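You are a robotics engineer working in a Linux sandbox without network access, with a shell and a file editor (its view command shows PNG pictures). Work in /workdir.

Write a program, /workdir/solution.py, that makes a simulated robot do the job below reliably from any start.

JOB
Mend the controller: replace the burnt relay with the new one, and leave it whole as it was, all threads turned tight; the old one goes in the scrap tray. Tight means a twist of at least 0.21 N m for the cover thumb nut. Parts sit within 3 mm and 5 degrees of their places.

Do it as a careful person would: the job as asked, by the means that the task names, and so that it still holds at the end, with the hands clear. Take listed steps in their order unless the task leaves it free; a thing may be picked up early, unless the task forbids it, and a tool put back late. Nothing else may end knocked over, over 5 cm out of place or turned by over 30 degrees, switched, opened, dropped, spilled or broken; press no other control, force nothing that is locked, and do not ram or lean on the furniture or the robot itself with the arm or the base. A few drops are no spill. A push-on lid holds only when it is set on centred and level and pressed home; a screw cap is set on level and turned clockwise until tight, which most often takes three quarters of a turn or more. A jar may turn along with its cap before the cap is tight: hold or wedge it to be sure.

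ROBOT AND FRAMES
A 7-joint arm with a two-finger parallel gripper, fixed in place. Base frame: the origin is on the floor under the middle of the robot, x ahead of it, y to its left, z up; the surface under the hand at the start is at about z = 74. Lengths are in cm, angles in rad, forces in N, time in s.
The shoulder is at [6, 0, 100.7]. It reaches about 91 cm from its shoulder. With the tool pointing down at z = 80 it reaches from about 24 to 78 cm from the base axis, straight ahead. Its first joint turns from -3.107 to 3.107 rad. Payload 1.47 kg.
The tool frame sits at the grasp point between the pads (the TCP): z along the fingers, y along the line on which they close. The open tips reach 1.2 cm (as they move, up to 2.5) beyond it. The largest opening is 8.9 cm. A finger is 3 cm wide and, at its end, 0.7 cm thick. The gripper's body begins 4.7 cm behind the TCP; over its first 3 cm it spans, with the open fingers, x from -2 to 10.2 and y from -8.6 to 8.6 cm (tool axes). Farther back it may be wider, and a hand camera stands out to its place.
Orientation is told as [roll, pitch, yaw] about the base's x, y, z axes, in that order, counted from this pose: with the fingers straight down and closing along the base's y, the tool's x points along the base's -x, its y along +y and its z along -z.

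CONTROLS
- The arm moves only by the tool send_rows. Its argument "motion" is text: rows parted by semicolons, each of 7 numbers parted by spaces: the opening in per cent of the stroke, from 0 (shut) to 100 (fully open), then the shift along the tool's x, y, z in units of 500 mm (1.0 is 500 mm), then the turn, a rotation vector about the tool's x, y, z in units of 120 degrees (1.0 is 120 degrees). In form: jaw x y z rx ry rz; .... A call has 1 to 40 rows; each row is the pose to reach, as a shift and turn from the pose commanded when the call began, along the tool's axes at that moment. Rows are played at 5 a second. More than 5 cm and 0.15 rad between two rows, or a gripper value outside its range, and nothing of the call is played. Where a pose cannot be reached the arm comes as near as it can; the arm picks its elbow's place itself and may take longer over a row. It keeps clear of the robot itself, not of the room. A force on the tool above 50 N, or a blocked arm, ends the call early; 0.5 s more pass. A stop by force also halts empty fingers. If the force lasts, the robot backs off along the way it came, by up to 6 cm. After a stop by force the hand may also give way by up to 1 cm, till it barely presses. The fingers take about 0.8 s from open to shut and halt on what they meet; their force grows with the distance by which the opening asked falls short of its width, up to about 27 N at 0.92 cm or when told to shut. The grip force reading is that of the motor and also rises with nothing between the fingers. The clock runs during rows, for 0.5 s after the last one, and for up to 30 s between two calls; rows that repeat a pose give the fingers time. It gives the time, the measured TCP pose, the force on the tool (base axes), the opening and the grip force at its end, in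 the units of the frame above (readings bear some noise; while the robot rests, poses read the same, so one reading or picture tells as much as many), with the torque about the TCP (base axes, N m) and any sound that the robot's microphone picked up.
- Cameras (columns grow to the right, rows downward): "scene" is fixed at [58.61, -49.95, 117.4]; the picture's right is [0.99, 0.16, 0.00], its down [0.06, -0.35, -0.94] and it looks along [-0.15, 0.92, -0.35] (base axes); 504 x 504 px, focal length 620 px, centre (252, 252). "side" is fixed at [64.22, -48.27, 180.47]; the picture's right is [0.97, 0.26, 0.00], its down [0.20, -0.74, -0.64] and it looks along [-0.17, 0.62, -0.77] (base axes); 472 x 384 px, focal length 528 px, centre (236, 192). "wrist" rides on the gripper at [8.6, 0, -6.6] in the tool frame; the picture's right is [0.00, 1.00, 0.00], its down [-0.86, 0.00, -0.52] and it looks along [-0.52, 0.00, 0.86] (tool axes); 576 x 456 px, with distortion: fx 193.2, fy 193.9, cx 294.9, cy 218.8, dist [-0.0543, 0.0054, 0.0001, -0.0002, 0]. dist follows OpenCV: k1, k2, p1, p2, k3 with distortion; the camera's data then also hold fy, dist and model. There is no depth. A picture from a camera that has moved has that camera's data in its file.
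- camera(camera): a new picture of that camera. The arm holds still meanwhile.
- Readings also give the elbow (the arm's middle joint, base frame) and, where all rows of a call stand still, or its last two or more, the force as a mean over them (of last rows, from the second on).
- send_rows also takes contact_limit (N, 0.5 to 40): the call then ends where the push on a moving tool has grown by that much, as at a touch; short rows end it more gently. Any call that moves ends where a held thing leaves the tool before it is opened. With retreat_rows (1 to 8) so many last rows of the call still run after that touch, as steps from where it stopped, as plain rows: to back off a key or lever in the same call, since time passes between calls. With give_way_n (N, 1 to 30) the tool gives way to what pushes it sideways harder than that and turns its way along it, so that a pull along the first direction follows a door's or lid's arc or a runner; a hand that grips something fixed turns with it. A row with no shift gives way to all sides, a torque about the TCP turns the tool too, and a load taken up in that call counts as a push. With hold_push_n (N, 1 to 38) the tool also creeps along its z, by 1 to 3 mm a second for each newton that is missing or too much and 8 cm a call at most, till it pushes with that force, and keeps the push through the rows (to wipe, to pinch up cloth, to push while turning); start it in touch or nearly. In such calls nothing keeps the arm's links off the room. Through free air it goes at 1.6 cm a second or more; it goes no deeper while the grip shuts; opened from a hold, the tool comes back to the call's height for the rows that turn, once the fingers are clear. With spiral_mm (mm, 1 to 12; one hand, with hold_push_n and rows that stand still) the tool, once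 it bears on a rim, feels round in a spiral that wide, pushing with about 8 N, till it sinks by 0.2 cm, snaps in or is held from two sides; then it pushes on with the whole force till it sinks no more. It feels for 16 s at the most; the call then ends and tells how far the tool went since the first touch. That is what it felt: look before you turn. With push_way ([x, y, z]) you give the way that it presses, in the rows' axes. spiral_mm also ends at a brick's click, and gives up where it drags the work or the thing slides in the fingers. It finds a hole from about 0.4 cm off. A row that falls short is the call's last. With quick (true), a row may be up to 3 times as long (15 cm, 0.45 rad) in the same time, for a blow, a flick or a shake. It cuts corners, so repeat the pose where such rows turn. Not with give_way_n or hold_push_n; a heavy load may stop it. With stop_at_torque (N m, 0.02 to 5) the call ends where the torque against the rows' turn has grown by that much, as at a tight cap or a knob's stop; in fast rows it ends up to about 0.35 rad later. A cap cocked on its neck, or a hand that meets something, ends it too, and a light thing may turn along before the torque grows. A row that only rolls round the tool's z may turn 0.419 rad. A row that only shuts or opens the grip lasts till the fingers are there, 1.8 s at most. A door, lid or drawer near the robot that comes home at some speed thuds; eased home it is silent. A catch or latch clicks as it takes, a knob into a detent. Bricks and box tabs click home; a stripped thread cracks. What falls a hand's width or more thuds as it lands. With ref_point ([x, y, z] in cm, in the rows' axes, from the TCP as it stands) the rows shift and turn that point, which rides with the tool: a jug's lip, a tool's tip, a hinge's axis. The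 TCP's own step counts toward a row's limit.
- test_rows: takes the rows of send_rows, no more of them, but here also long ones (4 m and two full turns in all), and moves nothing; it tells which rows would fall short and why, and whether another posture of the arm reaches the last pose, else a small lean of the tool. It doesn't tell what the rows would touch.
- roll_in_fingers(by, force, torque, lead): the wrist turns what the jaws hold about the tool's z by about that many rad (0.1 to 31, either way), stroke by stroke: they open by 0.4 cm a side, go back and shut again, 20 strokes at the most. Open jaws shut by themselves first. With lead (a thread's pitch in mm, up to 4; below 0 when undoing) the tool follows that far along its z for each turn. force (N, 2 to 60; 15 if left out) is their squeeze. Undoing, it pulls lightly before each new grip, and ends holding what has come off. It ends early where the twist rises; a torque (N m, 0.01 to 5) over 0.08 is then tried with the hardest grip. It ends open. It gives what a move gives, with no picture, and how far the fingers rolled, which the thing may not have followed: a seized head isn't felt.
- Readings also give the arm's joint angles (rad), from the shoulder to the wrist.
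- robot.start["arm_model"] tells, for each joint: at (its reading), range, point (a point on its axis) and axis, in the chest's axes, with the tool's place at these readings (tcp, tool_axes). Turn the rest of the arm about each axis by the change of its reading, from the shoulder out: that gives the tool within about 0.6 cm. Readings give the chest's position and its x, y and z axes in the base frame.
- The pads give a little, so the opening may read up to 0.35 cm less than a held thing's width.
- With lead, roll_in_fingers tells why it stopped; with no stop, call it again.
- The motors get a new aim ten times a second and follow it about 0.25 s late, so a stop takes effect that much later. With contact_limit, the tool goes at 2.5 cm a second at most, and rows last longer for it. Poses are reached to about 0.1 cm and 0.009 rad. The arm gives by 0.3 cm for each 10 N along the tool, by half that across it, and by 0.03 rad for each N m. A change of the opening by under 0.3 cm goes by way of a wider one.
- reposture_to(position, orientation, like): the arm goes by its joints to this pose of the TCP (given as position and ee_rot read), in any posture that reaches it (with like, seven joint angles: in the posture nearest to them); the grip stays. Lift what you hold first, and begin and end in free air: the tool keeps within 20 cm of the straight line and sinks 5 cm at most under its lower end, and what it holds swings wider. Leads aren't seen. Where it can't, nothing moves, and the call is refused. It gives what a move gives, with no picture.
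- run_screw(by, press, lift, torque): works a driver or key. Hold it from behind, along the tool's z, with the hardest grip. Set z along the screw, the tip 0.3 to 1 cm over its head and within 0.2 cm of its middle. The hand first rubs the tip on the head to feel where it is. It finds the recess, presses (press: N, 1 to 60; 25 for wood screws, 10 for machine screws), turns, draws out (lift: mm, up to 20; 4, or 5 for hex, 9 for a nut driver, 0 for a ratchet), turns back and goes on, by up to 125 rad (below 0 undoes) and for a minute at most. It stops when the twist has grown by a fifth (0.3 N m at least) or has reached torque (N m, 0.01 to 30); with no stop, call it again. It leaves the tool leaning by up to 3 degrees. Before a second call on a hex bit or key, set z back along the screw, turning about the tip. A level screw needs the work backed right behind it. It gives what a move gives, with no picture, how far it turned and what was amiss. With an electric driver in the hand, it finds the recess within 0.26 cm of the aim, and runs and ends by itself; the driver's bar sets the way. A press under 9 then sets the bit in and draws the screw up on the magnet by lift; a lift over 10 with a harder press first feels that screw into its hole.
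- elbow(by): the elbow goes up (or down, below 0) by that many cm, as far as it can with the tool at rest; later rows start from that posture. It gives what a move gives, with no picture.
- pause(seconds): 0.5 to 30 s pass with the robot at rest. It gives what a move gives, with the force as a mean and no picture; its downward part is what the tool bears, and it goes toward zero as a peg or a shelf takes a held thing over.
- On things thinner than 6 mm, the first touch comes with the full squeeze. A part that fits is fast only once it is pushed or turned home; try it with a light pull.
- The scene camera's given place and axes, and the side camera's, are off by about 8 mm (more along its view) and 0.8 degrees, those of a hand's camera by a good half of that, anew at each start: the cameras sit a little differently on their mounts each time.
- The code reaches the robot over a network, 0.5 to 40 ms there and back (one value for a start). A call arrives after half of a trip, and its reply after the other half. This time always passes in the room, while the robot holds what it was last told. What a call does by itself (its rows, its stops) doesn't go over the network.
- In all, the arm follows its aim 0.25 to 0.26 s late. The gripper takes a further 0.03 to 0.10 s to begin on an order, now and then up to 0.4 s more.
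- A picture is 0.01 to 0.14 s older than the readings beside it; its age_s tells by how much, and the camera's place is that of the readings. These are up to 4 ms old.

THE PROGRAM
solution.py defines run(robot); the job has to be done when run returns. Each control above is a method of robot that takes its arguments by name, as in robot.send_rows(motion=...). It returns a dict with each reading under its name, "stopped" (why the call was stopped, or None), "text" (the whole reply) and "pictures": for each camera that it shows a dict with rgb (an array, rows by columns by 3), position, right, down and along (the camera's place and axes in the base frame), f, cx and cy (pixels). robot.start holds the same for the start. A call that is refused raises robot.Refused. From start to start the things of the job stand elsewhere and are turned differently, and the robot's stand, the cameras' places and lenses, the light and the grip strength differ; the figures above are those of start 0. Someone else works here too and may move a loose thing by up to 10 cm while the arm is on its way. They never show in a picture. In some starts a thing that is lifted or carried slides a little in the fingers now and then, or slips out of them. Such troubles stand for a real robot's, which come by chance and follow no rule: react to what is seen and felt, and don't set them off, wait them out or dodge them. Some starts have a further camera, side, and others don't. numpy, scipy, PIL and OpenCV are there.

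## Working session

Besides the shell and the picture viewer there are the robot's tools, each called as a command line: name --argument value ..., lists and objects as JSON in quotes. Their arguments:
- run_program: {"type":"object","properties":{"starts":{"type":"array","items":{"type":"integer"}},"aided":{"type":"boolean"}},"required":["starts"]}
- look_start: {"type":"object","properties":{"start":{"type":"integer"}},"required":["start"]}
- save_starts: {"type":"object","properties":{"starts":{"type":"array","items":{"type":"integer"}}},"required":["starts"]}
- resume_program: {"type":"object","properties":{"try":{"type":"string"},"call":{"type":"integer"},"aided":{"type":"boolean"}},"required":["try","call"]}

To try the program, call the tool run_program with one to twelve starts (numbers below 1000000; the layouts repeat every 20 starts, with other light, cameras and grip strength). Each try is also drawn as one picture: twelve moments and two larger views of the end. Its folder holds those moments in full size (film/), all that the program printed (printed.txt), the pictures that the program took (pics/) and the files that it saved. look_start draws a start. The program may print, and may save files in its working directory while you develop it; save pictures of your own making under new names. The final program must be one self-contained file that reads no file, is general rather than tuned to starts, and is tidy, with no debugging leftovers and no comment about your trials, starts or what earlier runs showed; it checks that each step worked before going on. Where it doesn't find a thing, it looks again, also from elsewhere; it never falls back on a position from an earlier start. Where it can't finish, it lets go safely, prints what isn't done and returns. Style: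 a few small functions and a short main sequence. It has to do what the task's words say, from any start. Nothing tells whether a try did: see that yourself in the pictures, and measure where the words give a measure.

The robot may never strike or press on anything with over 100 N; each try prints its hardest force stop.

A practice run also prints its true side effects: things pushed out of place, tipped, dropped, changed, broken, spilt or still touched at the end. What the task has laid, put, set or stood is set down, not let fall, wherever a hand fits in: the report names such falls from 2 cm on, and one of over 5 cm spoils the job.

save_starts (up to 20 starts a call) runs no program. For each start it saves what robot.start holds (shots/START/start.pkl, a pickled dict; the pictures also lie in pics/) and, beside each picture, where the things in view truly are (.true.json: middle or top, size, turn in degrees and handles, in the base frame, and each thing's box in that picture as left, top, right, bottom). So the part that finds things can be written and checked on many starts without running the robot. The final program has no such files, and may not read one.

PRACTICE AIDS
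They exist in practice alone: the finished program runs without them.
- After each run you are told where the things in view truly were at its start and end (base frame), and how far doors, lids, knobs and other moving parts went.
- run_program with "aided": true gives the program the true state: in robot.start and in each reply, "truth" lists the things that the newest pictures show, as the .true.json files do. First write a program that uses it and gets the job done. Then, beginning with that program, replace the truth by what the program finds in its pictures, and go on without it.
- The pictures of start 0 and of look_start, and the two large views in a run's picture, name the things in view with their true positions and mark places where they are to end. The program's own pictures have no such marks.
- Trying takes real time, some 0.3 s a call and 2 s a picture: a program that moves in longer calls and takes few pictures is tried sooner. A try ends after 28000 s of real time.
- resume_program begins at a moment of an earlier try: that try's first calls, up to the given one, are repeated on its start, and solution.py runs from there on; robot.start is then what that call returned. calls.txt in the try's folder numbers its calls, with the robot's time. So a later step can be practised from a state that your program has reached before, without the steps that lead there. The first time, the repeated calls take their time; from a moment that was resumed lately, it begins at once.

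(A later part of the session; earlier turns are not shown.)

```bash
cd /workdir; sed -n 640,1000p dev/main.py; cat dev/wrap.py; cat dev/show.py dev/lg.py dev/ed.py
```

```text
            self.arm.rise(3, .5)
        raise Retry(f'the {self.part.name} does not go down')

    def let_go(self):
        """Opens the fingers and lifts them clear."""
        self.arm.fingers(self.arm.opening or self.arm.width + 1.4)
        self.arm.rise(3, .6)
        self.travel(self.arm.tool)

    def confirm(self, part, target):
        """Whether the part is seen at the target; if it is not at once, it is searched for."""
        seen, score = refine(part, target, [self.look()], FLAT, .4)
        if score < part.good or part.apart(seen, target) > .3:
            seen = self.find(part)
        self.where[part] = seen
        return part.apart(seen, target) < .45

    def free_place(self, part):
        """A bare piece of table for the part, as near to its parking place as there is one."""
        size = np.ptp(part.corners, axis=0) / 2 + (1 if part in (COVER, BAR) else 2.5)
        patch = box(*(np.linspace(-s, s, int(2 * s) + 1) for s in size[:2]), [0])
        for shift in sorted(box(range(-16, 17), range(-8, 9), [0]), key=norm):
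            place = self.at(*shift[:2] + PARKING[part])
            room = min(gaps(block, moved(inv(T) @ place, patch)).min() for T, block in self.others(part))
            if room > 1 and gaps(patch, moved(inv(place), self.clutter)).min() > .5:
                return place
        raise Retry(f'there is no room for the {part.name}')

    def lay_aside(self):
        """Sets the held part down on the table."""
        part, place = self.part, self.free_place(self.part)
        self.put([place] if part in (COVER, BAR) else resting(part, self.arm.tool @ self.held, place))


# ---------------------------------------------------------------- the steps of the job

def find_controller(bench):
    """Finds the controller with the fixed cameras, else with the hand's, and calibrates that one on it."""
    arm, cameras = bench.arm, bench.robot.start['pictures']
    arm.rise(max(0, TABLE + 31 - arm.tool[2, 3]))

    def views():
        yield from (View(bench.robot.camera(camera=name)['pictures'][name]) for name in cameras if name != 'wrist')
        for azimuth in (.8, .2, -.4, 1.4, -1):
            arm.move(pose(rz=azimuth) @ pose(48, 0, TABLE + 33, rz=np.pi) @ DOWN)
            yield bench.look()

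    for view in views():
        rough = detect(ROUGHLY, [view], [TABLE], lambda T: 25 < norm(T[:2, 3]) < 85 and abs(T[2, 3] - TABLE) < 4)
        if rough is not None:
            arm.move(pose(*rough[:2, 3], TABLE, rz=heading(rough)) @ pose(0, -8, 31, rz=-QUARTER) @ DOWN)
            near = detect(ROUGHLY, [bench.look()], [TABLE], lambda T: abs(T[2, 3] - TABLE) < 4)
            if near is not None:
                return calibrate(bench, pose(*near[:2, 3], TABLE, rz=heading(near)))
    raise Retry('the controller is not to be seen')


def calibrate(bench, case):
    bench.case, pictures, mount = case, [], np.eye(4)
    for x, y, z, facing, lean in ((-8, -7, 20, -1, 0), (8, -7, 20, -1, 0), (5, 0, 17, 0, -.25), (4, -4, 24, 0, .2), (2, 0, 16, -2, .45)):
        bench.travel(bench.at(x, y, z, rz=facing * QUARTER) @ DOWN @ pose(ry=lean))
        pictures.append(bench.picture())
    for part, reach in ((replace(CONTROLLER, patches=CONTROLLER.patches[:2]), 2), (CONTROLLER, .2)):
        views = [View(picture, bench.arm.width, mount) for picture in pictures]
        case, score, correction = fit(part, case, views, np.array([1, 1, 1, 0, 0, .05]), reach, lens_slack=np.repeat([.5, .01], 3))
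        mount = mount @ correction
    if score < CONTROLLER.good:
        raise Retry('the pictures of the controller disagree')
    colours, seen = views[3].colours(box(np.arange(-22, 22, .5), np.arange(-16, -11, .5), [0]), case)
    grey = np.median(colours[seen], 0)
    bench.case, bench.mount, bench.balance = case, mount, grey.mean() / grey
    bench.where = {COVER: bench.at(z=RIM), BAR: bench.at(z=BAR_Z)}
    bench.where.update({nut: bench.at(side * STUD_X, 0, LID) for side, nut in NUTS.items()})
    bench.fitted = set(bench.where)


def survey(bench):
    """Maps the bare table, and notes where the new relay and the scrap tray are."""
    views = [bench.look_from(x, y, 24) for x, y in LOOKOUTS[:3]]
    grid = np.mgrid[-55:56, -28:14, 0:1].transpose(1, 2, 3, 0)[:, :, 0]
    bare = np.zeros(grid.shape[:2], np.uint8)
    for view in views:
        colours, seen = view.colours(grid.reshape(-1, 3), bench.case)
        grey = (np.ptp(colours, axis=1) < .3 * colours.max(1) + 8) & (colours.max(1) < 1.6 * np.median(colours[seen]))
        bare |= (grey & seen).reshape(bare.shape)
    bench.clutter = moved(bench.case, grid[cv2.morphologyEx(bare, cv2.MORPH_CLOSE, np.ones((2, 2))) == 0])
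    for part, view in itertools.product((TRAY, RELAY), views[::-1]):
        T = None if part in bench.where else bench.spot(part, [view])
        if T is not None:
            bench.where[part] = T


def unscrew(bench, nut):
    """Turns a nut, stroke by stroke, till it comes off its stud."""
    arm = bench.arm
    bench.grasp(nut)
    arm.regrip(STROKE)
    arm.roll(STROKE - .2, PITCH, rate=.1)
    for stroke in range(16):
        arm.roll(-STROKE, PITCH)
        if stroke >= 5 and arm.comes_off():
            return bench.lift(nut)
        arm.regrip(STROKE)
    raise Retry(f'the {nut.name} does not come off')


def take_off(bench, part):
    """Takes a part off the controller and lays it on the table."""
    if part in bench.fitted and not part.turns:
        unscrew(bench, part)
    else:
        bench.take(part)
    bench.lay_aside()
    bench.confirm(part, bench.where[part])
    if moved(inv(bench.case) @ bench.where[part], part.corners)[:, 2].max() > 4:
        raise Retry(f'the {part.name} does not lie on the table')


def scrap(bench):
    """Pulls the relay that is not blue, and sets it down in the scrap tray."""
    if bench.slot is None:
        view = bench.measure_case()[0]
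        tops = [view.colours(box([x - .8, x, x + .8], [-1, 0, 1], [RELAY_Z + 5]), bench.case)[0].mean(0) for x in SLOT_XS]
        bench.slot = SLOT_XS[np.argmin([(top[2] - top[0]) / top.sum() for top in tops])]
        bench.where[BURNT] = bench.at(bench.slot, 0, RELAY_Z)
        bench.fitted.add(BURNT)
    tray = bench.find(TRAY)
    bench.take(BURNT)
    for _ in range(4):
        targets = resting(BURNT, bench.arm.tool @ bench.held, tray @ pose(z=.4))
        bench.carry(targets)
        seen, score = refine(TRAY, tray, [bench.look()], FLAT, 1.5)
        if score > .7 * TRAY.good and TRAY.apart(seen, tray) < 1.5:
            break
        tray = bench.find(TRAY)
    bench.put(targets)
    bench.confirm(BURNT, bench.where[BURNT])
    if gaps(TUB * [.85, .85, 1.3], moved(inv(bench.find(TRAY)) @ bench.where[BURNT], [BODY.mean(0)]))[0] > 0:
        raise Retry('the burnt relay is not in the tray')


def stand_up(bench):
    """Gives a relay that is not on its pins a quarter turn towards that, where a leaning hand has room."""
    place = bench.free_place(RELAY)
    bench.take(RELAY)
    poses = resting(RELAY, bench.arm.tool @ bench.held, place)
    options = [(*grip, T) for T in poses for grip in bench.grips(RELAY, T, LEAN)]
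    bench.put([bench.choose(options, RELAY)[3]])
    bench.take(RELAY, LEAN)
    bench.put(resting(RELAY, bench.arm.tool @ pose(ry=-QUARTER) @ bench.held, place))


def plug_in(bench):
    """Plugs the new relay into the empty socket and presses it home with the fingertips."""
    arm = bench.arm
    bench.measure_case()
    for _ in range(3):
        if bench.find(RELAY)[2, 2] > .8:
            break
        stand_up(bench)
        bench.unwind()
    bench.take(RELAY)
    bench.put([bench.at(bench.slot, 0, RELAY_Z, rz=turn) for turn in (0, np.pi)], 20)
    arm.fingers(0)
    home = pose(*bench.at(bench.slot, 0, RELAY_Z + 5 + TIP)[:3, 3], rz=heading(arm.tool)) @ DOWN
    arm.move(pose(z=2) @ home)
    arm.rise(-3, .2, contact_limit=14)
    height = arm.tool[2, 3] - home[2, 3]
    arm.rise(5)
    if abs(height) > .4:
        raise Retry('the new relay is not home')
    bench.fitted.add(RELAY)


def put_back(bench, part, height):
    """Puts the bar or the cover back over the studs."""
    bench.measure_case()
    bench.take(part)
    flip = np.pi * (part is BAR and np.cos(heading(bench.where[BAR]) - heading(bench.case)) < 0)
    bench.put([bench.at(z=height, rz=flip)], 8)
    if not bench.confirm(part, bench.where[part]):
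        raise Retry(f'the {part.name} does not sit in its place')
    bench.fitted.add(part)


def start_nut(bench, side):
    """Sets a nut on its stud and turns it till the thread holds it."""
    arm, nut = bench.arm, NUTS[side]
    bench.measure_case()
    stud, score = refine(STUD, bench.at(side * STUD_X, 0, STUD_TOP), [bench.look_from(side * STUD_X, 0, 14)], FLAT, .3)
    if score < STUD.good:
        stud = bench.at(side * STUD_X, 0, STUD_TOP)
    bench.take(nut)
    for tries in range(4):
        bench.carry(resting(nut, np.eye(4), stud))
        if norm(bench.held[:2, 3]) > .3 or bench.held[2, 2] > -.99:
            raise Retry(f'the {nut.name} has slid in the fingers')
        arm.roll(-STROKE)
        bench.lower(pose(*stud[:3, 3], rz=heading(arm.tool)) @ DOWN @ pose(*-bench.held[:3, 3]) @ bench.held)
        if tries:
            arm.play(np.zeros((3, 6)), hold_push_n=4, spiral_mm=3)
        arm.rise(-.1)
        arm.roll(STROKE, PITCH, stop_at_torque=.12)
        if not arm.comes_off():
            bench.where[nut], bench.part = pose(*stud[:2, 3], (arm.tool @ bench.held)[2, 3]), None
            return bench.fitted.add(nut)
    raise Retry(f'the {nut.name} does not take the thread')


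def screw_on(bench, side):
    """Screws a nut down onto the cover and turns it tight."""
    arm, nut = bench.arm, NUTS[side]
    if nut in bench.fitted:
        bench.grasp(nut)
    else:
        start_nut(bench, side)
    for _ in range(14):
        arm.regrip(-STROKE)
        if arm.roll(STROKE, PITCH, stop_at_torque=.12):
            break
    arm.note(bench.robot.roll_in_fingers(by=6, lead=1, torque=.3))
    tight, seated = 'twist' in arm.text, bench.at(side * STUD_X, 0, LID)
    bench.let_go()
    bench.fitted.discard(nut)
    if bench.confirm(nut, seated):
        bench.fitted.add(nut)
    if not tight or nut not in bench.fitted:
        raise Retry(f'the {nut.name} is not tight on the cover')


def recover(bench):
    """Sets down whatever is still held, and brings the empty hand up."""
    if bench.arm.holding:
        bench.lay_aside()
    else:
        if bench.part is not None:
            bench.where[bench.part] = pose(*bench.arm.tool[:2, 3], bench.case[2, 3], rz=heading(bench.case))
        bench.let_go()
    bench.arm.rise(max(0, bench.case[2, 3] + 21 - bench.arm.tool[2, 3]))


def attempt(bench, step, *args):
    """Runs a step till it works, six times at the most."""
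    bench.blocked = 0
    for _ in range(6):
        try:
            bench.unwind()
            step(bench, *args)
            return True
        except (Retry, bench.robot.Refused) as trouble:
            print(f'{step.__name__}: {trouble}')
        for _ in range(3):
            try:
                recover(bench)
                break
            except (Retry, bench.robot.Refused) as trouble:
                print(f'{step.__name__}: {trouble}')
    return False


STEPS = [('find the controller', find_controller),
         ('look over the table', survey),
         ('take off the right nut', take_off, NUTS[1]),
         ('take off the left nut', take_off, NUTS[-1]),
         ('take off the cover', take_off, COVER),
         ('take out the keeper bar', take_off, BAR),
         ('put the burnt relay in the scrap tray', scrap),
         ('plug in the new relay', plug_in),
         ('put the keeper bar back', put_back, BAR, BAR_Z),
         ('put the cover back', put_back, COVER, RIM),
         ('screw on the right nut', screw_on, 1),
         ('screw on the left nut', screw_on, -1)]


def run(robot):
    bench = Bench(robot)
    for k, (_, *step) in enumerate(STEPS):
        if not attempt(bench, *step):
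            print('Not done:', '; '.join(name for name, *_ in STEPS[k:]))
            return
    bench.arm.rise(10)
    print('The controller is mended.')


# ================================================================ DEV WRAPPER
import pickle, time, traceback, sys
np.set_printoptions(precision=2, suppress=True, linewidth=200)
TRACE = open('trace.txt', 'w'); LOG = []; S = dict(truth={}, t=0, bench=None)
NAMES = {'cover': 'controller cover', 'keeper bar': 'keeper bar', 'new relay': 'relay', 'burnt relay': 'burnt relay', 'scrap tray': 'scrap tray',
         'right thumb nut': 'cover thumb nut', 'left thumb nut': 'cover thumb nut'}
HALF = {'controller cover': 1.35, 'keeper bar': .4, 'relay': 2.5, 'burnt relay': 2.5, 'scrap tray': .4, 'cover thumb nut': .7}
SKIP = ('mean force','t','position','ee_rot','ft_force','moment','gripper_width','finger_force','joint angles','elbow','chest position','chest axes',"joints allow a turn about the tool's z of")
def say(*a): print(f"{S['t']:7.1f}", *a, file=TRACE, flush=True)
def loc(T): return numbers(inv(S['bench'].case) @ T) if S['bench'] else numbers(T)
def versus(part, T):
    name = NAMES.get(part.name); ts = [t for t in S['truth'] if t['name'] == name]
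    if T is None or not ts: return 'none' if T is None else 'no truth'
    c = moved(T, [0, 0, HALF[name]]) - [0, 0, S['bench'].case[2, 3] - 74]
    t = min(ts, key=lambda t: norm(c - t.get('centre', t.get('top'))))
    e = S['bench'].case[:3, :3].T @ (c - t.get('centre', t.get('top')))
    return f"ERR {e} yaw {(np.degrees(np.arctan2(T[1, 0], T[0, 0])) - t['yaw'] + 90) % 180 - 90:.1f} tilt {np.degrees(np.arccos(np.clip(T[2, 2], -1, 1))):.0f}/{t.get('tilt')}"
class Spy:
    def __init__(s, r): s.r, s.start, s.Refused = r, r.start, r.Refused
    def __getattr__(s, name):
        def call(**kw):
            d = getattr(s.r, name)(**kw)
            if 'truth' in d: S['truth'] = d['truth']
            who = [f.name for f in traceback.extract_stack()[:-1] if f.name not in ('call', 'wrapped', 'run', '<module>', 'attempt', 'play', '<genexpr>', 'picture')]
            who = who[who.index('_job') + 1:] if '_job' in who else who
            if name == 'camera':
                c = dict(d['pictures'][kw['camera']]); b = S['bench']
                c['png'] = cv2.imencode('.png', np.ascontiguousarray(c.pop('rgb')))[1]
                LOG.append(dict(c, tag='>'.join(who), cam=kw['camera'], p=b.arm.tool[:3, 3], R=b.arm.tool[:3, :3], w=b.arm.width, truth=S['truth'], t=S['t'],
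                                case=b.case, mount=b.mount, balance=b.balance, held=b.held, part=b.part and b.part.name, slot=b.slot, where={p.name: T for p, T in b.where.items()}))
                say('   PIC', len(LOG) - 1, '>'.join(who))
            elif name == 'test_rows':
                if 'every row is in reach' not in d['text']: say('   test_rows', d['text'][:150].replace('\n', ' '))
            else:
                S['t'] = d['t']; T = pose(*d['position'], *Rotation.from_euler('xyz', d['ee_rot']).as_rotvec())
                say('  ', '>'.join(who[1:]), name if name != 'send_rows' else '', {k: v for k, v in kw.items() if k != 'motion'} or '', loc(T), 'F', d['ft_force'], 'Mz', d['moment'][2], 'w', d['gripper_width'], 'q', np.array(d['joint angles'])[[2, 4, 5, 6]],
                    [l[:90] for l in d['text'].split('\n') if l.split(':')[0] not in SKIP] or '')
            return d
        return call
def hook(cls, name, after):
    f = getattr(cls, name)
    def wrapped(self, *a, **k):
        t0 = time.process_time()
        try: r = f(self, *a, **k)
        except Retry as e:
            say('!!', name, e); raise
        say('*', name, after(self, r, *a), f'cpu {time.process_time() - t0:.1f}')
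        return r
    setattr(cls, name, wrapped)
def case_err(b):
    ts = [t for t in S['truth'] if t['name'] == 'kiln controller']
    return ts and f"ERR {b.case[:3, 3] - ts[0]['centre'] + [0, 0, 4.2]} yaw {np.degrees(heading(b.case)) - ts[0]['yaw']:.2f}"
hook(Bench, 'spot', lambda b, r, part, *a: f"{part.name} {None if r is None else loc(r)} {versus(part, r)}")
hook(Bench, 'find', lambda b, r, part: f"{part.name} {loc(r)} {versus(part, r)}")
hook(Bench, 'measure_case', lambda b, r: case_err(b))
hook(Bench, 'has_slid', lambda b, r: f"{r} {np.array(b.scores)} {b.part.name} held {numbers(inv(DOWN) @ b.held)} {versus(b.part, b.arm.tool @ b.held)}")
hook(Bench, 'confirm', lambda b, r, part, T: f"{r} {part.name} {loc(b.where[part])} {versus(part, b.where[part])}")
hook(Bench, 'free_place', lambda b, r, part: f"{part.name} {loc(r)}")
hook(Bench, 'put', lambda b, r, *a: '')
hook(Bench, 'grasp', lambda b, r, part, *a: f"{part.name} held {numbers(inv(DOWN) @ b.held)}")
_init = Bench.__init__
def init(self, robot): _init(self, robot); S['bench'] = self
Bench.__init__ = init
_attempt, _run = attempt, run
def attempt(bench, step, *args):
    say('=====', step.__name__, [getattr(a, 'name', a) for a in args], case_err(bench))
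    def _job(): return _attempt(bench, step, *args)
    return _job()
def run(robot):
    t0 = time.time()
    try: _run(Spy(robot))
    finally:
        b = S['bench']; pickle.dump(LOG, open('log.pkl', 'wb')); np.save('clutter.npy', moved(inv(b.case), b.clutter) if b.clutter is not None else [])
        print('sim', S['t'], 'wall', round(time.time() - t0), 'pics', len(LOG))
import sys
from u2 import *
def view(e): return View(e,e['w'],e['mount'],e['balance'])
def pics(specs,cols=4,scale=.8,gamma=.8):
    ims=[];lab=[]
    for run,idx in specs:
        L=load(run)
        for i in idx: ims.append(255*(L[i]['rgb']/255)**gamma); lab.append(f"{run[4:]} {i} {L[i]['tag'][-32:]}")
    sheet(ims,cols,scale,labels=lab)
import pickle,cv2,numpy as np,glob
def load(run):
    L=pickle.load(open(glob.glob(f'/workdir/runs/{run}/log.pkl')[0],'rb'))
    for e in L: e['rgb']=cv2.imdecode(e['png'],1)
    return L
def sheet(ims,cols,scale=1,out='/tmp/m.png',labels=None):
    o=[]
    for k,i in enumerate(ims):
        if i.ndim==2: i=np.dstack([i]*3)
        i=cv2.resize(np.ascontiguousarray(np.clip(i,0,255).astype(np.uint8)[:,:,::-1]),None,fx=scale,fy=scale,interpolation=cv2.INTER_CUBIC if scale>1 else cv2.INTER_AREA)
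        if labels: cv2.putText(i,str(labels[k]),(3,14),0,.5,(0,255,0),1)
        o.append(i)
    h=max(i.shape[0] for i in o);w=max(i.shape[1] for i in o)
    o=[np.pad(i,((0,h-i.shape[0]),(0,w-i.shape[1]),(0,0))) for i in o]
    while len(o)%cols:o.append(o[0]*0)
    cv2.imwrite(out,np.vstack([np.hstack(o[k:k+cols]) for k in range(0,len(o),cols)]))
class Ed:
    def __init__(s,f='/workdir/dev/main.py'): s.f=f; s.s=open(f).read()
    def __call__(s,a,b):
        assert s.s.count(a)==1,(s.s.count(a),a)
        s.s=s.s.replace(a,b); open(s.f,'w').write(s.s)
```

```bash
cd /workdir; cat dev/u2.py dev/u3.py dev/u6.py; ls runs | tr '\n' ' '; grep -n "=====\|!!\|test_rows" runs/013_start18/trace.txt | cut -c1-220 | head -60
```

```text
import pickle,time,json,glob,sys
import numpy as np
from main import *
from lg import *
np.set_printoptions(precision=3,suppress=True,linewidth=170)
STARTS=[0,2,3,4,5,7,8,9,11,13,16,18]
def tr(e,name,near=None):
    c=[t for t in e['truth'] if t['name']==name]
    if not c: return None
    return c[0] if near is None else min(c,key=lambda t:norm(np.array(t.get('centre',t.get('top')))-near))
def draw(v,shape,T,im=None,sc=2):
    if im is None:
        im=v.rgb.copy(); im[v.clear==0]=im[v.clear==0]*.7+[0,50,50]
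        im=cv2.resize(im,None,fx=sc,fy=sc,interpolation=cv2.INTER_CUBIC)
    if shape is not None and T is not None:
        for u in v.outline(shape,T)[1]: cv2.circle(im,tuple(int(x) for x in ((u+.5)*sc-.5)*8),8,(0,255,0),-1,cv2.LINE_8,3)
    return im
def tool(e):
    T=np.eye(4); T[:3,:3]=e['R']; T[:3,3]=e['p']; return T
if __name__=='__main__':
  M={}
  for s in STARTS:
    L=load(f'009_start{s}'); t=tr(L[0],'controller cover')
    T0=pose(*t['centre'][:2],74,0,0,np.radians(t['yaw']))
    t0=time.time()
    case=detect(CONTROLLER,[View(L[0],L[0]['w'])],[TABLE],lambda T: abs(T[2, 3] - TABLE) < 4)
    print(numbers(inv(T0)@case),round(time.time()-t0,2),end=' ')
    case=pose(*case[:2,3],TABLE,rz=heading(case))
    mount = np.eye(4)
    for part, reach in ((replace(CONTROLLER, patches=CONTROLLER.patches[:2]), 2), (CONTROLLER, .2)):
        views = [View(e, e['w'], mount) for e in L[:4]]
        case, score, correction = fit(part, case, views, np.array([1, 1, 1, 0, 0, .05]), reach, lens_slack=np.repeat([.5, .01], 3))
        mount = mount @ correction
    colours, seen = views[0].colours(box(np.arange(-22, 22, .5), np.arange(-16, -11, .5), [0]), case)
    grey = np.median(colours[seen], 0)
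    M[s]=(mount,case,grey.mean()/grey)
    print(s,numbers(inv(T0)@case)[[0,1,2,5]],round(score,2),grey,round(time.time()-t0,2))
  pickle.dump(M,open('mounts.pkl','wb'))
from u2 import *
M=pickle.load(open('mounts.pkl','rb'))
def mock(s):
    b=Bench.__new__(Bench); b.mount,b.case,b.balance=M[s]; b.slot=0; b.where={n:b.at(99,99,0) for n in NUTS.values()}; return b
JOBS={'nut':(NUTS[1],'cover thumb nut',.7,[['nut_parked'],['nut2_hover'],['nut2_hover','nut2_near'],['nut_hover'],['nut_on']]),
'cover':(COVER,'controller cover',1.35,[['cover_hover'],['cover_parked'],['cover2_hover','cover2_near'],['cover2_grip'],['cover_in']]),
'bar':(BAR,'keeper bar',.4,[['bar_hover'],['bar_parked'],['bar2_hover','bar2_near'],['bar2_grip'],['bar_in']]),
'relay':(RELAY,'relay',2.5,[['spare_wide'],['spare_hover','spare_near'],['spare_near']]),
'tray':(TRAY,'scrap tray',0,[['tray'],['burnt_parked'],['spare_wide']]),
'burnt':(BURNT,'burnt relay',2.5,[['open'],['burnt_hover','burnt_near'],['burnt_parked'],['spare_wide']])}
if __name__=='__main__':
  for job in sys.argv[1:]:
    part,name,h,sets=JOBS[job]; res={}; bad=[]; lab=[]
    for s in M:
        L=load(f'009_start{s}'); b=mock(s)
        for tags in sets:
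          for i,e in enumerate(L):
            if e['tag']!=tags[-1] or [x['tag'] for x in L[i-len(tags)+1:i+1]]!=tags: continue
            V=[View(x,x['w'],b.mount,b.balance) for x in L[i-len(tags)+1:i+1]]; t0=time.time()
            T=b.spot(part,V); dt=time.time()-t0
            ts=[t for t in e['truth'] if t['name']==name]
            err=ez=ye=sc=0
            if T is not None and ts:
                c=moved(T,[0,0,h]); t=tr(e,name,c); d=c-t.get('centre',t.get('top')); err=norm(d[:2]); ez=d[2]
                sc=refine(part,T,V,reach=.2)[1]
                if part.turns:
                    ye=(np.degrees(np.arctan2(T[1,0],T[0,0]))-t['yaw']+90)%180-90
                    if abs(np.degrees(np.arccos(np.clip(T[2,2],-1,1)))-t.get('tilt',0))>10: ye=999
            res.setdefault('+'.join(tags),[]).append((sc,err,abs(ez),abs(ye),dt))
            if T is None or err>.3 or abs(ye)>3 or not ts:
                bad.append(draw(V[-1],part,T,sc=1)); lab.append(f"{s} {i} {e['tag']} s{sc:.2f} e{err:.2f} y{ye:.0f}")
    for k,r in res.items():
        r=np.array(r); print(job,k,len(r),'score',np.percentile(r[:,0],[0,10,50]).round(2),'err',np.percentile(r[:,1],[50,100]).round(2),'z',np.percentile(r[:,2],[50,100]).round(2),'yaw',r[:,3].max().round(1),'t',r[:,4].max().round(1))
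    print(lab)
    if bad: sheet(bad[:12],4,.8,out=f'/tmp/{job}.png',labels=lab)
from u3 import *
import main
def truthpose(b,t,h): return pose(*t['centre'],rz=np.radians(t['yaw']))@pose(z=-h+b.case[2,3]-74)
LL={s:load(f'009_start{s}') for s in STARTS}
def test(P,name,h,tags,pick=lambda e,ts:ts[0]):
  for tag in tags:
    out=[]
    for s in STARTS:
      b=mock(s)
      for e in LL[s]:
        if e['tag']==tag:
            ts=[t for t in e['truth'] if t['name']==name]
            if not ts: continue
            t=pick(e,ts)
            if t.get('tilt',0)>3: continue
            v=View(e,e['w'],b.mount,b.balance); T=truthpose(b,t,h)
            F,sc=refine(P,T,[v],FLAT,.5); G,sc2=refine(P,T,[v],LOOSE,.5); R=tool(e)[:3,:3]
            out.append([*(R.T@(F-T)[:3,3])[:2],numbers(inv(T)@F)[5],sc,(G-T)[2,3],P.apart(G,T),sc2])
    out=np.array(out); print(P.name,tag,len(out),'mean',out.mean(0).round(2),'std',out.std(0).round(2),'minscore',out[:,3].min().round(2))
if __name__=='__main__':
  low=lambda e,ts:min(ts,key=lambda t:t['centre'][2]); near=lambda e,ts:min(ts,key=lambda t:norm(t['centre']-e['p']))
  for a,c,top in ((1.4,1.7,5),(1.36,1.66,4.96)):
    B=box([-a,a],[-c,c],[5.8-top,top]); P=replace(RELAY,patches=[(B,BLUE)]+LABELS+PINS,solid=B)
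    test(P,'relay',2.5,['spare_wide','spare_hover','spare_near','spare_grip'],low); test(P,'relay',2.5,['spare_held','spare_above','relay_over'],near)
  N=replace(NUT,patches=[NUT.patches[0],(disc(1.32,1.4),PALE)])
  test(N,'cover thumb nut',.7,['nut_hover','nut_held','nut_parked','nut2_near','nut2_held','nut2_over'],near)
  test(BAR,'keeper bar',.4,['bar_hover','bar_near','bar_held','bar_parked','bar2_hover','bar2_near','bar2_held','bar_over','bar_in'])
  test(COVER,'controller cover',1.35,['cover_hover','cover_held','cover2_held','cover_over'])
  test(CASE,'kiln controller',4.2,['nut_hover','cover_hover','bar_hover','open','burnt_hover','spare_wide','relay_in','cover_in'])
  test(BURNT,'burnt relay',2.5,['open','burnt_near','burnt_grip','burnt_held','tray','burnt_put'])
002_start0 003_start0 004_start0 005_start0 006_start0 007_start1 007_start11 007_start18 007_start6 008_start1 008_start11 008_start18 008_start6 009_start0 009_start11 009_start13 009_start16 009_start18 009_start2 009_start3 009_start4 009_start5 009_start7 009_start8 009_start9 010_start16 010_start9 011_start16 011_start9 012_start1 012_start11 012_start18 013_start0 013_start13 013_start16 013_start18 013_start2 013_start3 013_start4 013_start5 013_start6 013_start7 013_start8 013_start9 1:    0.0 ===== find_controller [] []
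18:   23.4 ===== survey [] ERR [ 0.01 -0.07  0.01] yaw 0.09
28:   34.1 ===== take_off ['right thumb nut'] ERR [ 0.01 -0.07  0.01] yaw 0.09
102:  151.5 ===== take_off ['left thumb nut'] ERR [-0.   -0.08  0.01] yaw 0.05
173:  267.9 ===== take_off ['cover'] ERR [-0.02 -0.07  0.01] yaw 0.07
203:  305.6 ===== take_off ['keeper bar'] ERR [-0.   -0.07  0.01] yaw 0.11
232:  345.1 ===== scrap [] ERR [-0.05 -0.04  0.01] yaw 0.14
282:  401.5 ===== plug_in [] ERR [-0.03 -0.07  0.01] yaw 0.15
312:  438.6    test_rows would fall short: row 5 (row 5: joint 7 at its end (1 is at the shoulder); short by 0.1 cm and 0.367 rad; another posture of the arm reaches the last 
337:  472.7    test_rows would fall short: row 5 (row 5: joint 7 at its end (1 is at the shoulder); short by 0.3 cm and 0.838 rad; another posture of the arm reaches the last 
338:  472.7 !! grasp the new relay is out of reach
372:  520.8    test_rows would fall short: row 4, 5 (row 4: joint 7 at its end (1 is at the shoulder); short by 0.2 cm and 1.03 rad; another posture of the arm reaches the las
373:  520.8    test_rows would fall short: row 5 (row 5: joint 7 at its end (1 is at the shoulder); short by 0.1 cm and 0.838 rad; another posture of the arm reaches the last 
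374:  520.8    test_rows would fall short: row 4, 5 (row 4: joint 7 at its end (1 is at the shoulder); short by 0.1 cm and 0.89 rad; another posture of the arm reaches the las
375:  520.8 !! put the new relay is out of reach
416:  575.2    test_rows would fall short: row 5 (row 5: joint 7 at its end (1 is at the shoulder); short by 0.2 cm and 0.611 rad; another posture of the arm reaches the last 
417:  575.2    test_rows would fall short: row 4, 5 (row 4: joint 7 at its end (1 is at the shoulder); short by 0.2 cm and 1.204 rad; another posture of the arm reaches the la
418:  575.2 !! put the new relay is out of reach
460:  632.5    test_rows would fall short: row 5, 6 (row 5: joint 7 at its end (1 is at the shoulder); short by 0.1 cm and 0.925 rad; another posture of the arm reaches the la
461:  632.5    test_rows would fall short: row 5 (row 5: joint 7 at its end (1 is at the shoulder); short by 0.1 cm and 0.785 rad; another posture of the arm reaches the last 
462:  632.5    test_rows would fall short: row 4, 5, 6 (row 4: joint 7 at its end (1 is at the shoulder); short by 0.1 cm and 1.536 rad; another posture of the arm reaches the
463:  632.5 !! put the new relay is out of reach
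506:  689.4    test_rows would fall short: row 5 (row 5: joint 7 at its end (1 is at the shoulder); short by 0.2 cm and 0.611 rad; another posture of the arm reaches the last 
507:  689.4    test_rows would fall short: row 4, 5 (row 4: joint 7 at its end (1 is at the shoulder); short by 0.1 cm and 1.169 rad; another posture of the arm reaches the la
508:  689.4 !! put the new relay is out of reach
550:  753.6    test_rows would fall short: row 5, 6 (row 5: joint 7 at its end (1 is at the shoulder); short by 0.0 cm and 0.873 rad; another posture of the arm reaches the la
577:  798.5    test_rows would fall short: row 2, 3, 4, 5 (row 2: joint 1, 5 at its end (1 is at the shoulder); short by 0.3 cm and 0.297 rad; another posture of the arm reach
578:  798.5    test_rows would fall short: row 2, 3 (row 2: joint 1, 5 at its end (1 is at the shoulder); short by 0.8 cm and 0.419 rad; another posture of the arm reaches the
579:  798.5    test_rows would fall short: row 2, 3, 4 (row 2: joint 1, 5 at its end (1 is at the shoulder); short by 0.3 cm and 0.209 rad; another posture of the arm reaches 
580:  798.5    test_rows would fall short: row 2, 3, 4 (row 2: joint 1, 5 at its end (1 is at the shoulder); short by 0.3 cm and 0.367 rad; another posture of the arm reaches 
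581:  798.5    test_rows would fall short: row 2, 3 (row 2: joint 1, 5 at its end (1 is at the shoulder); short by 0.8 cm and 0.419 rad; another posture of the arm reaches the
582:  798.5    test_rows would fall short: row 1, 2 (row 1: joint 1, 5 at its end (1 is at the shoulder); short by 0.3 cm and 0.105 rad; another posture of the arm reaches the
583:  798.5    test_rows would fall short: row 2, 3, 4 (row 2: joint 1, 5 at its end (1 is at the shoulder); short by 0.3 cm and 0.209 rad; another posture of the arm reaches 
584:  798.5 !! put the new relay is out of reach
```

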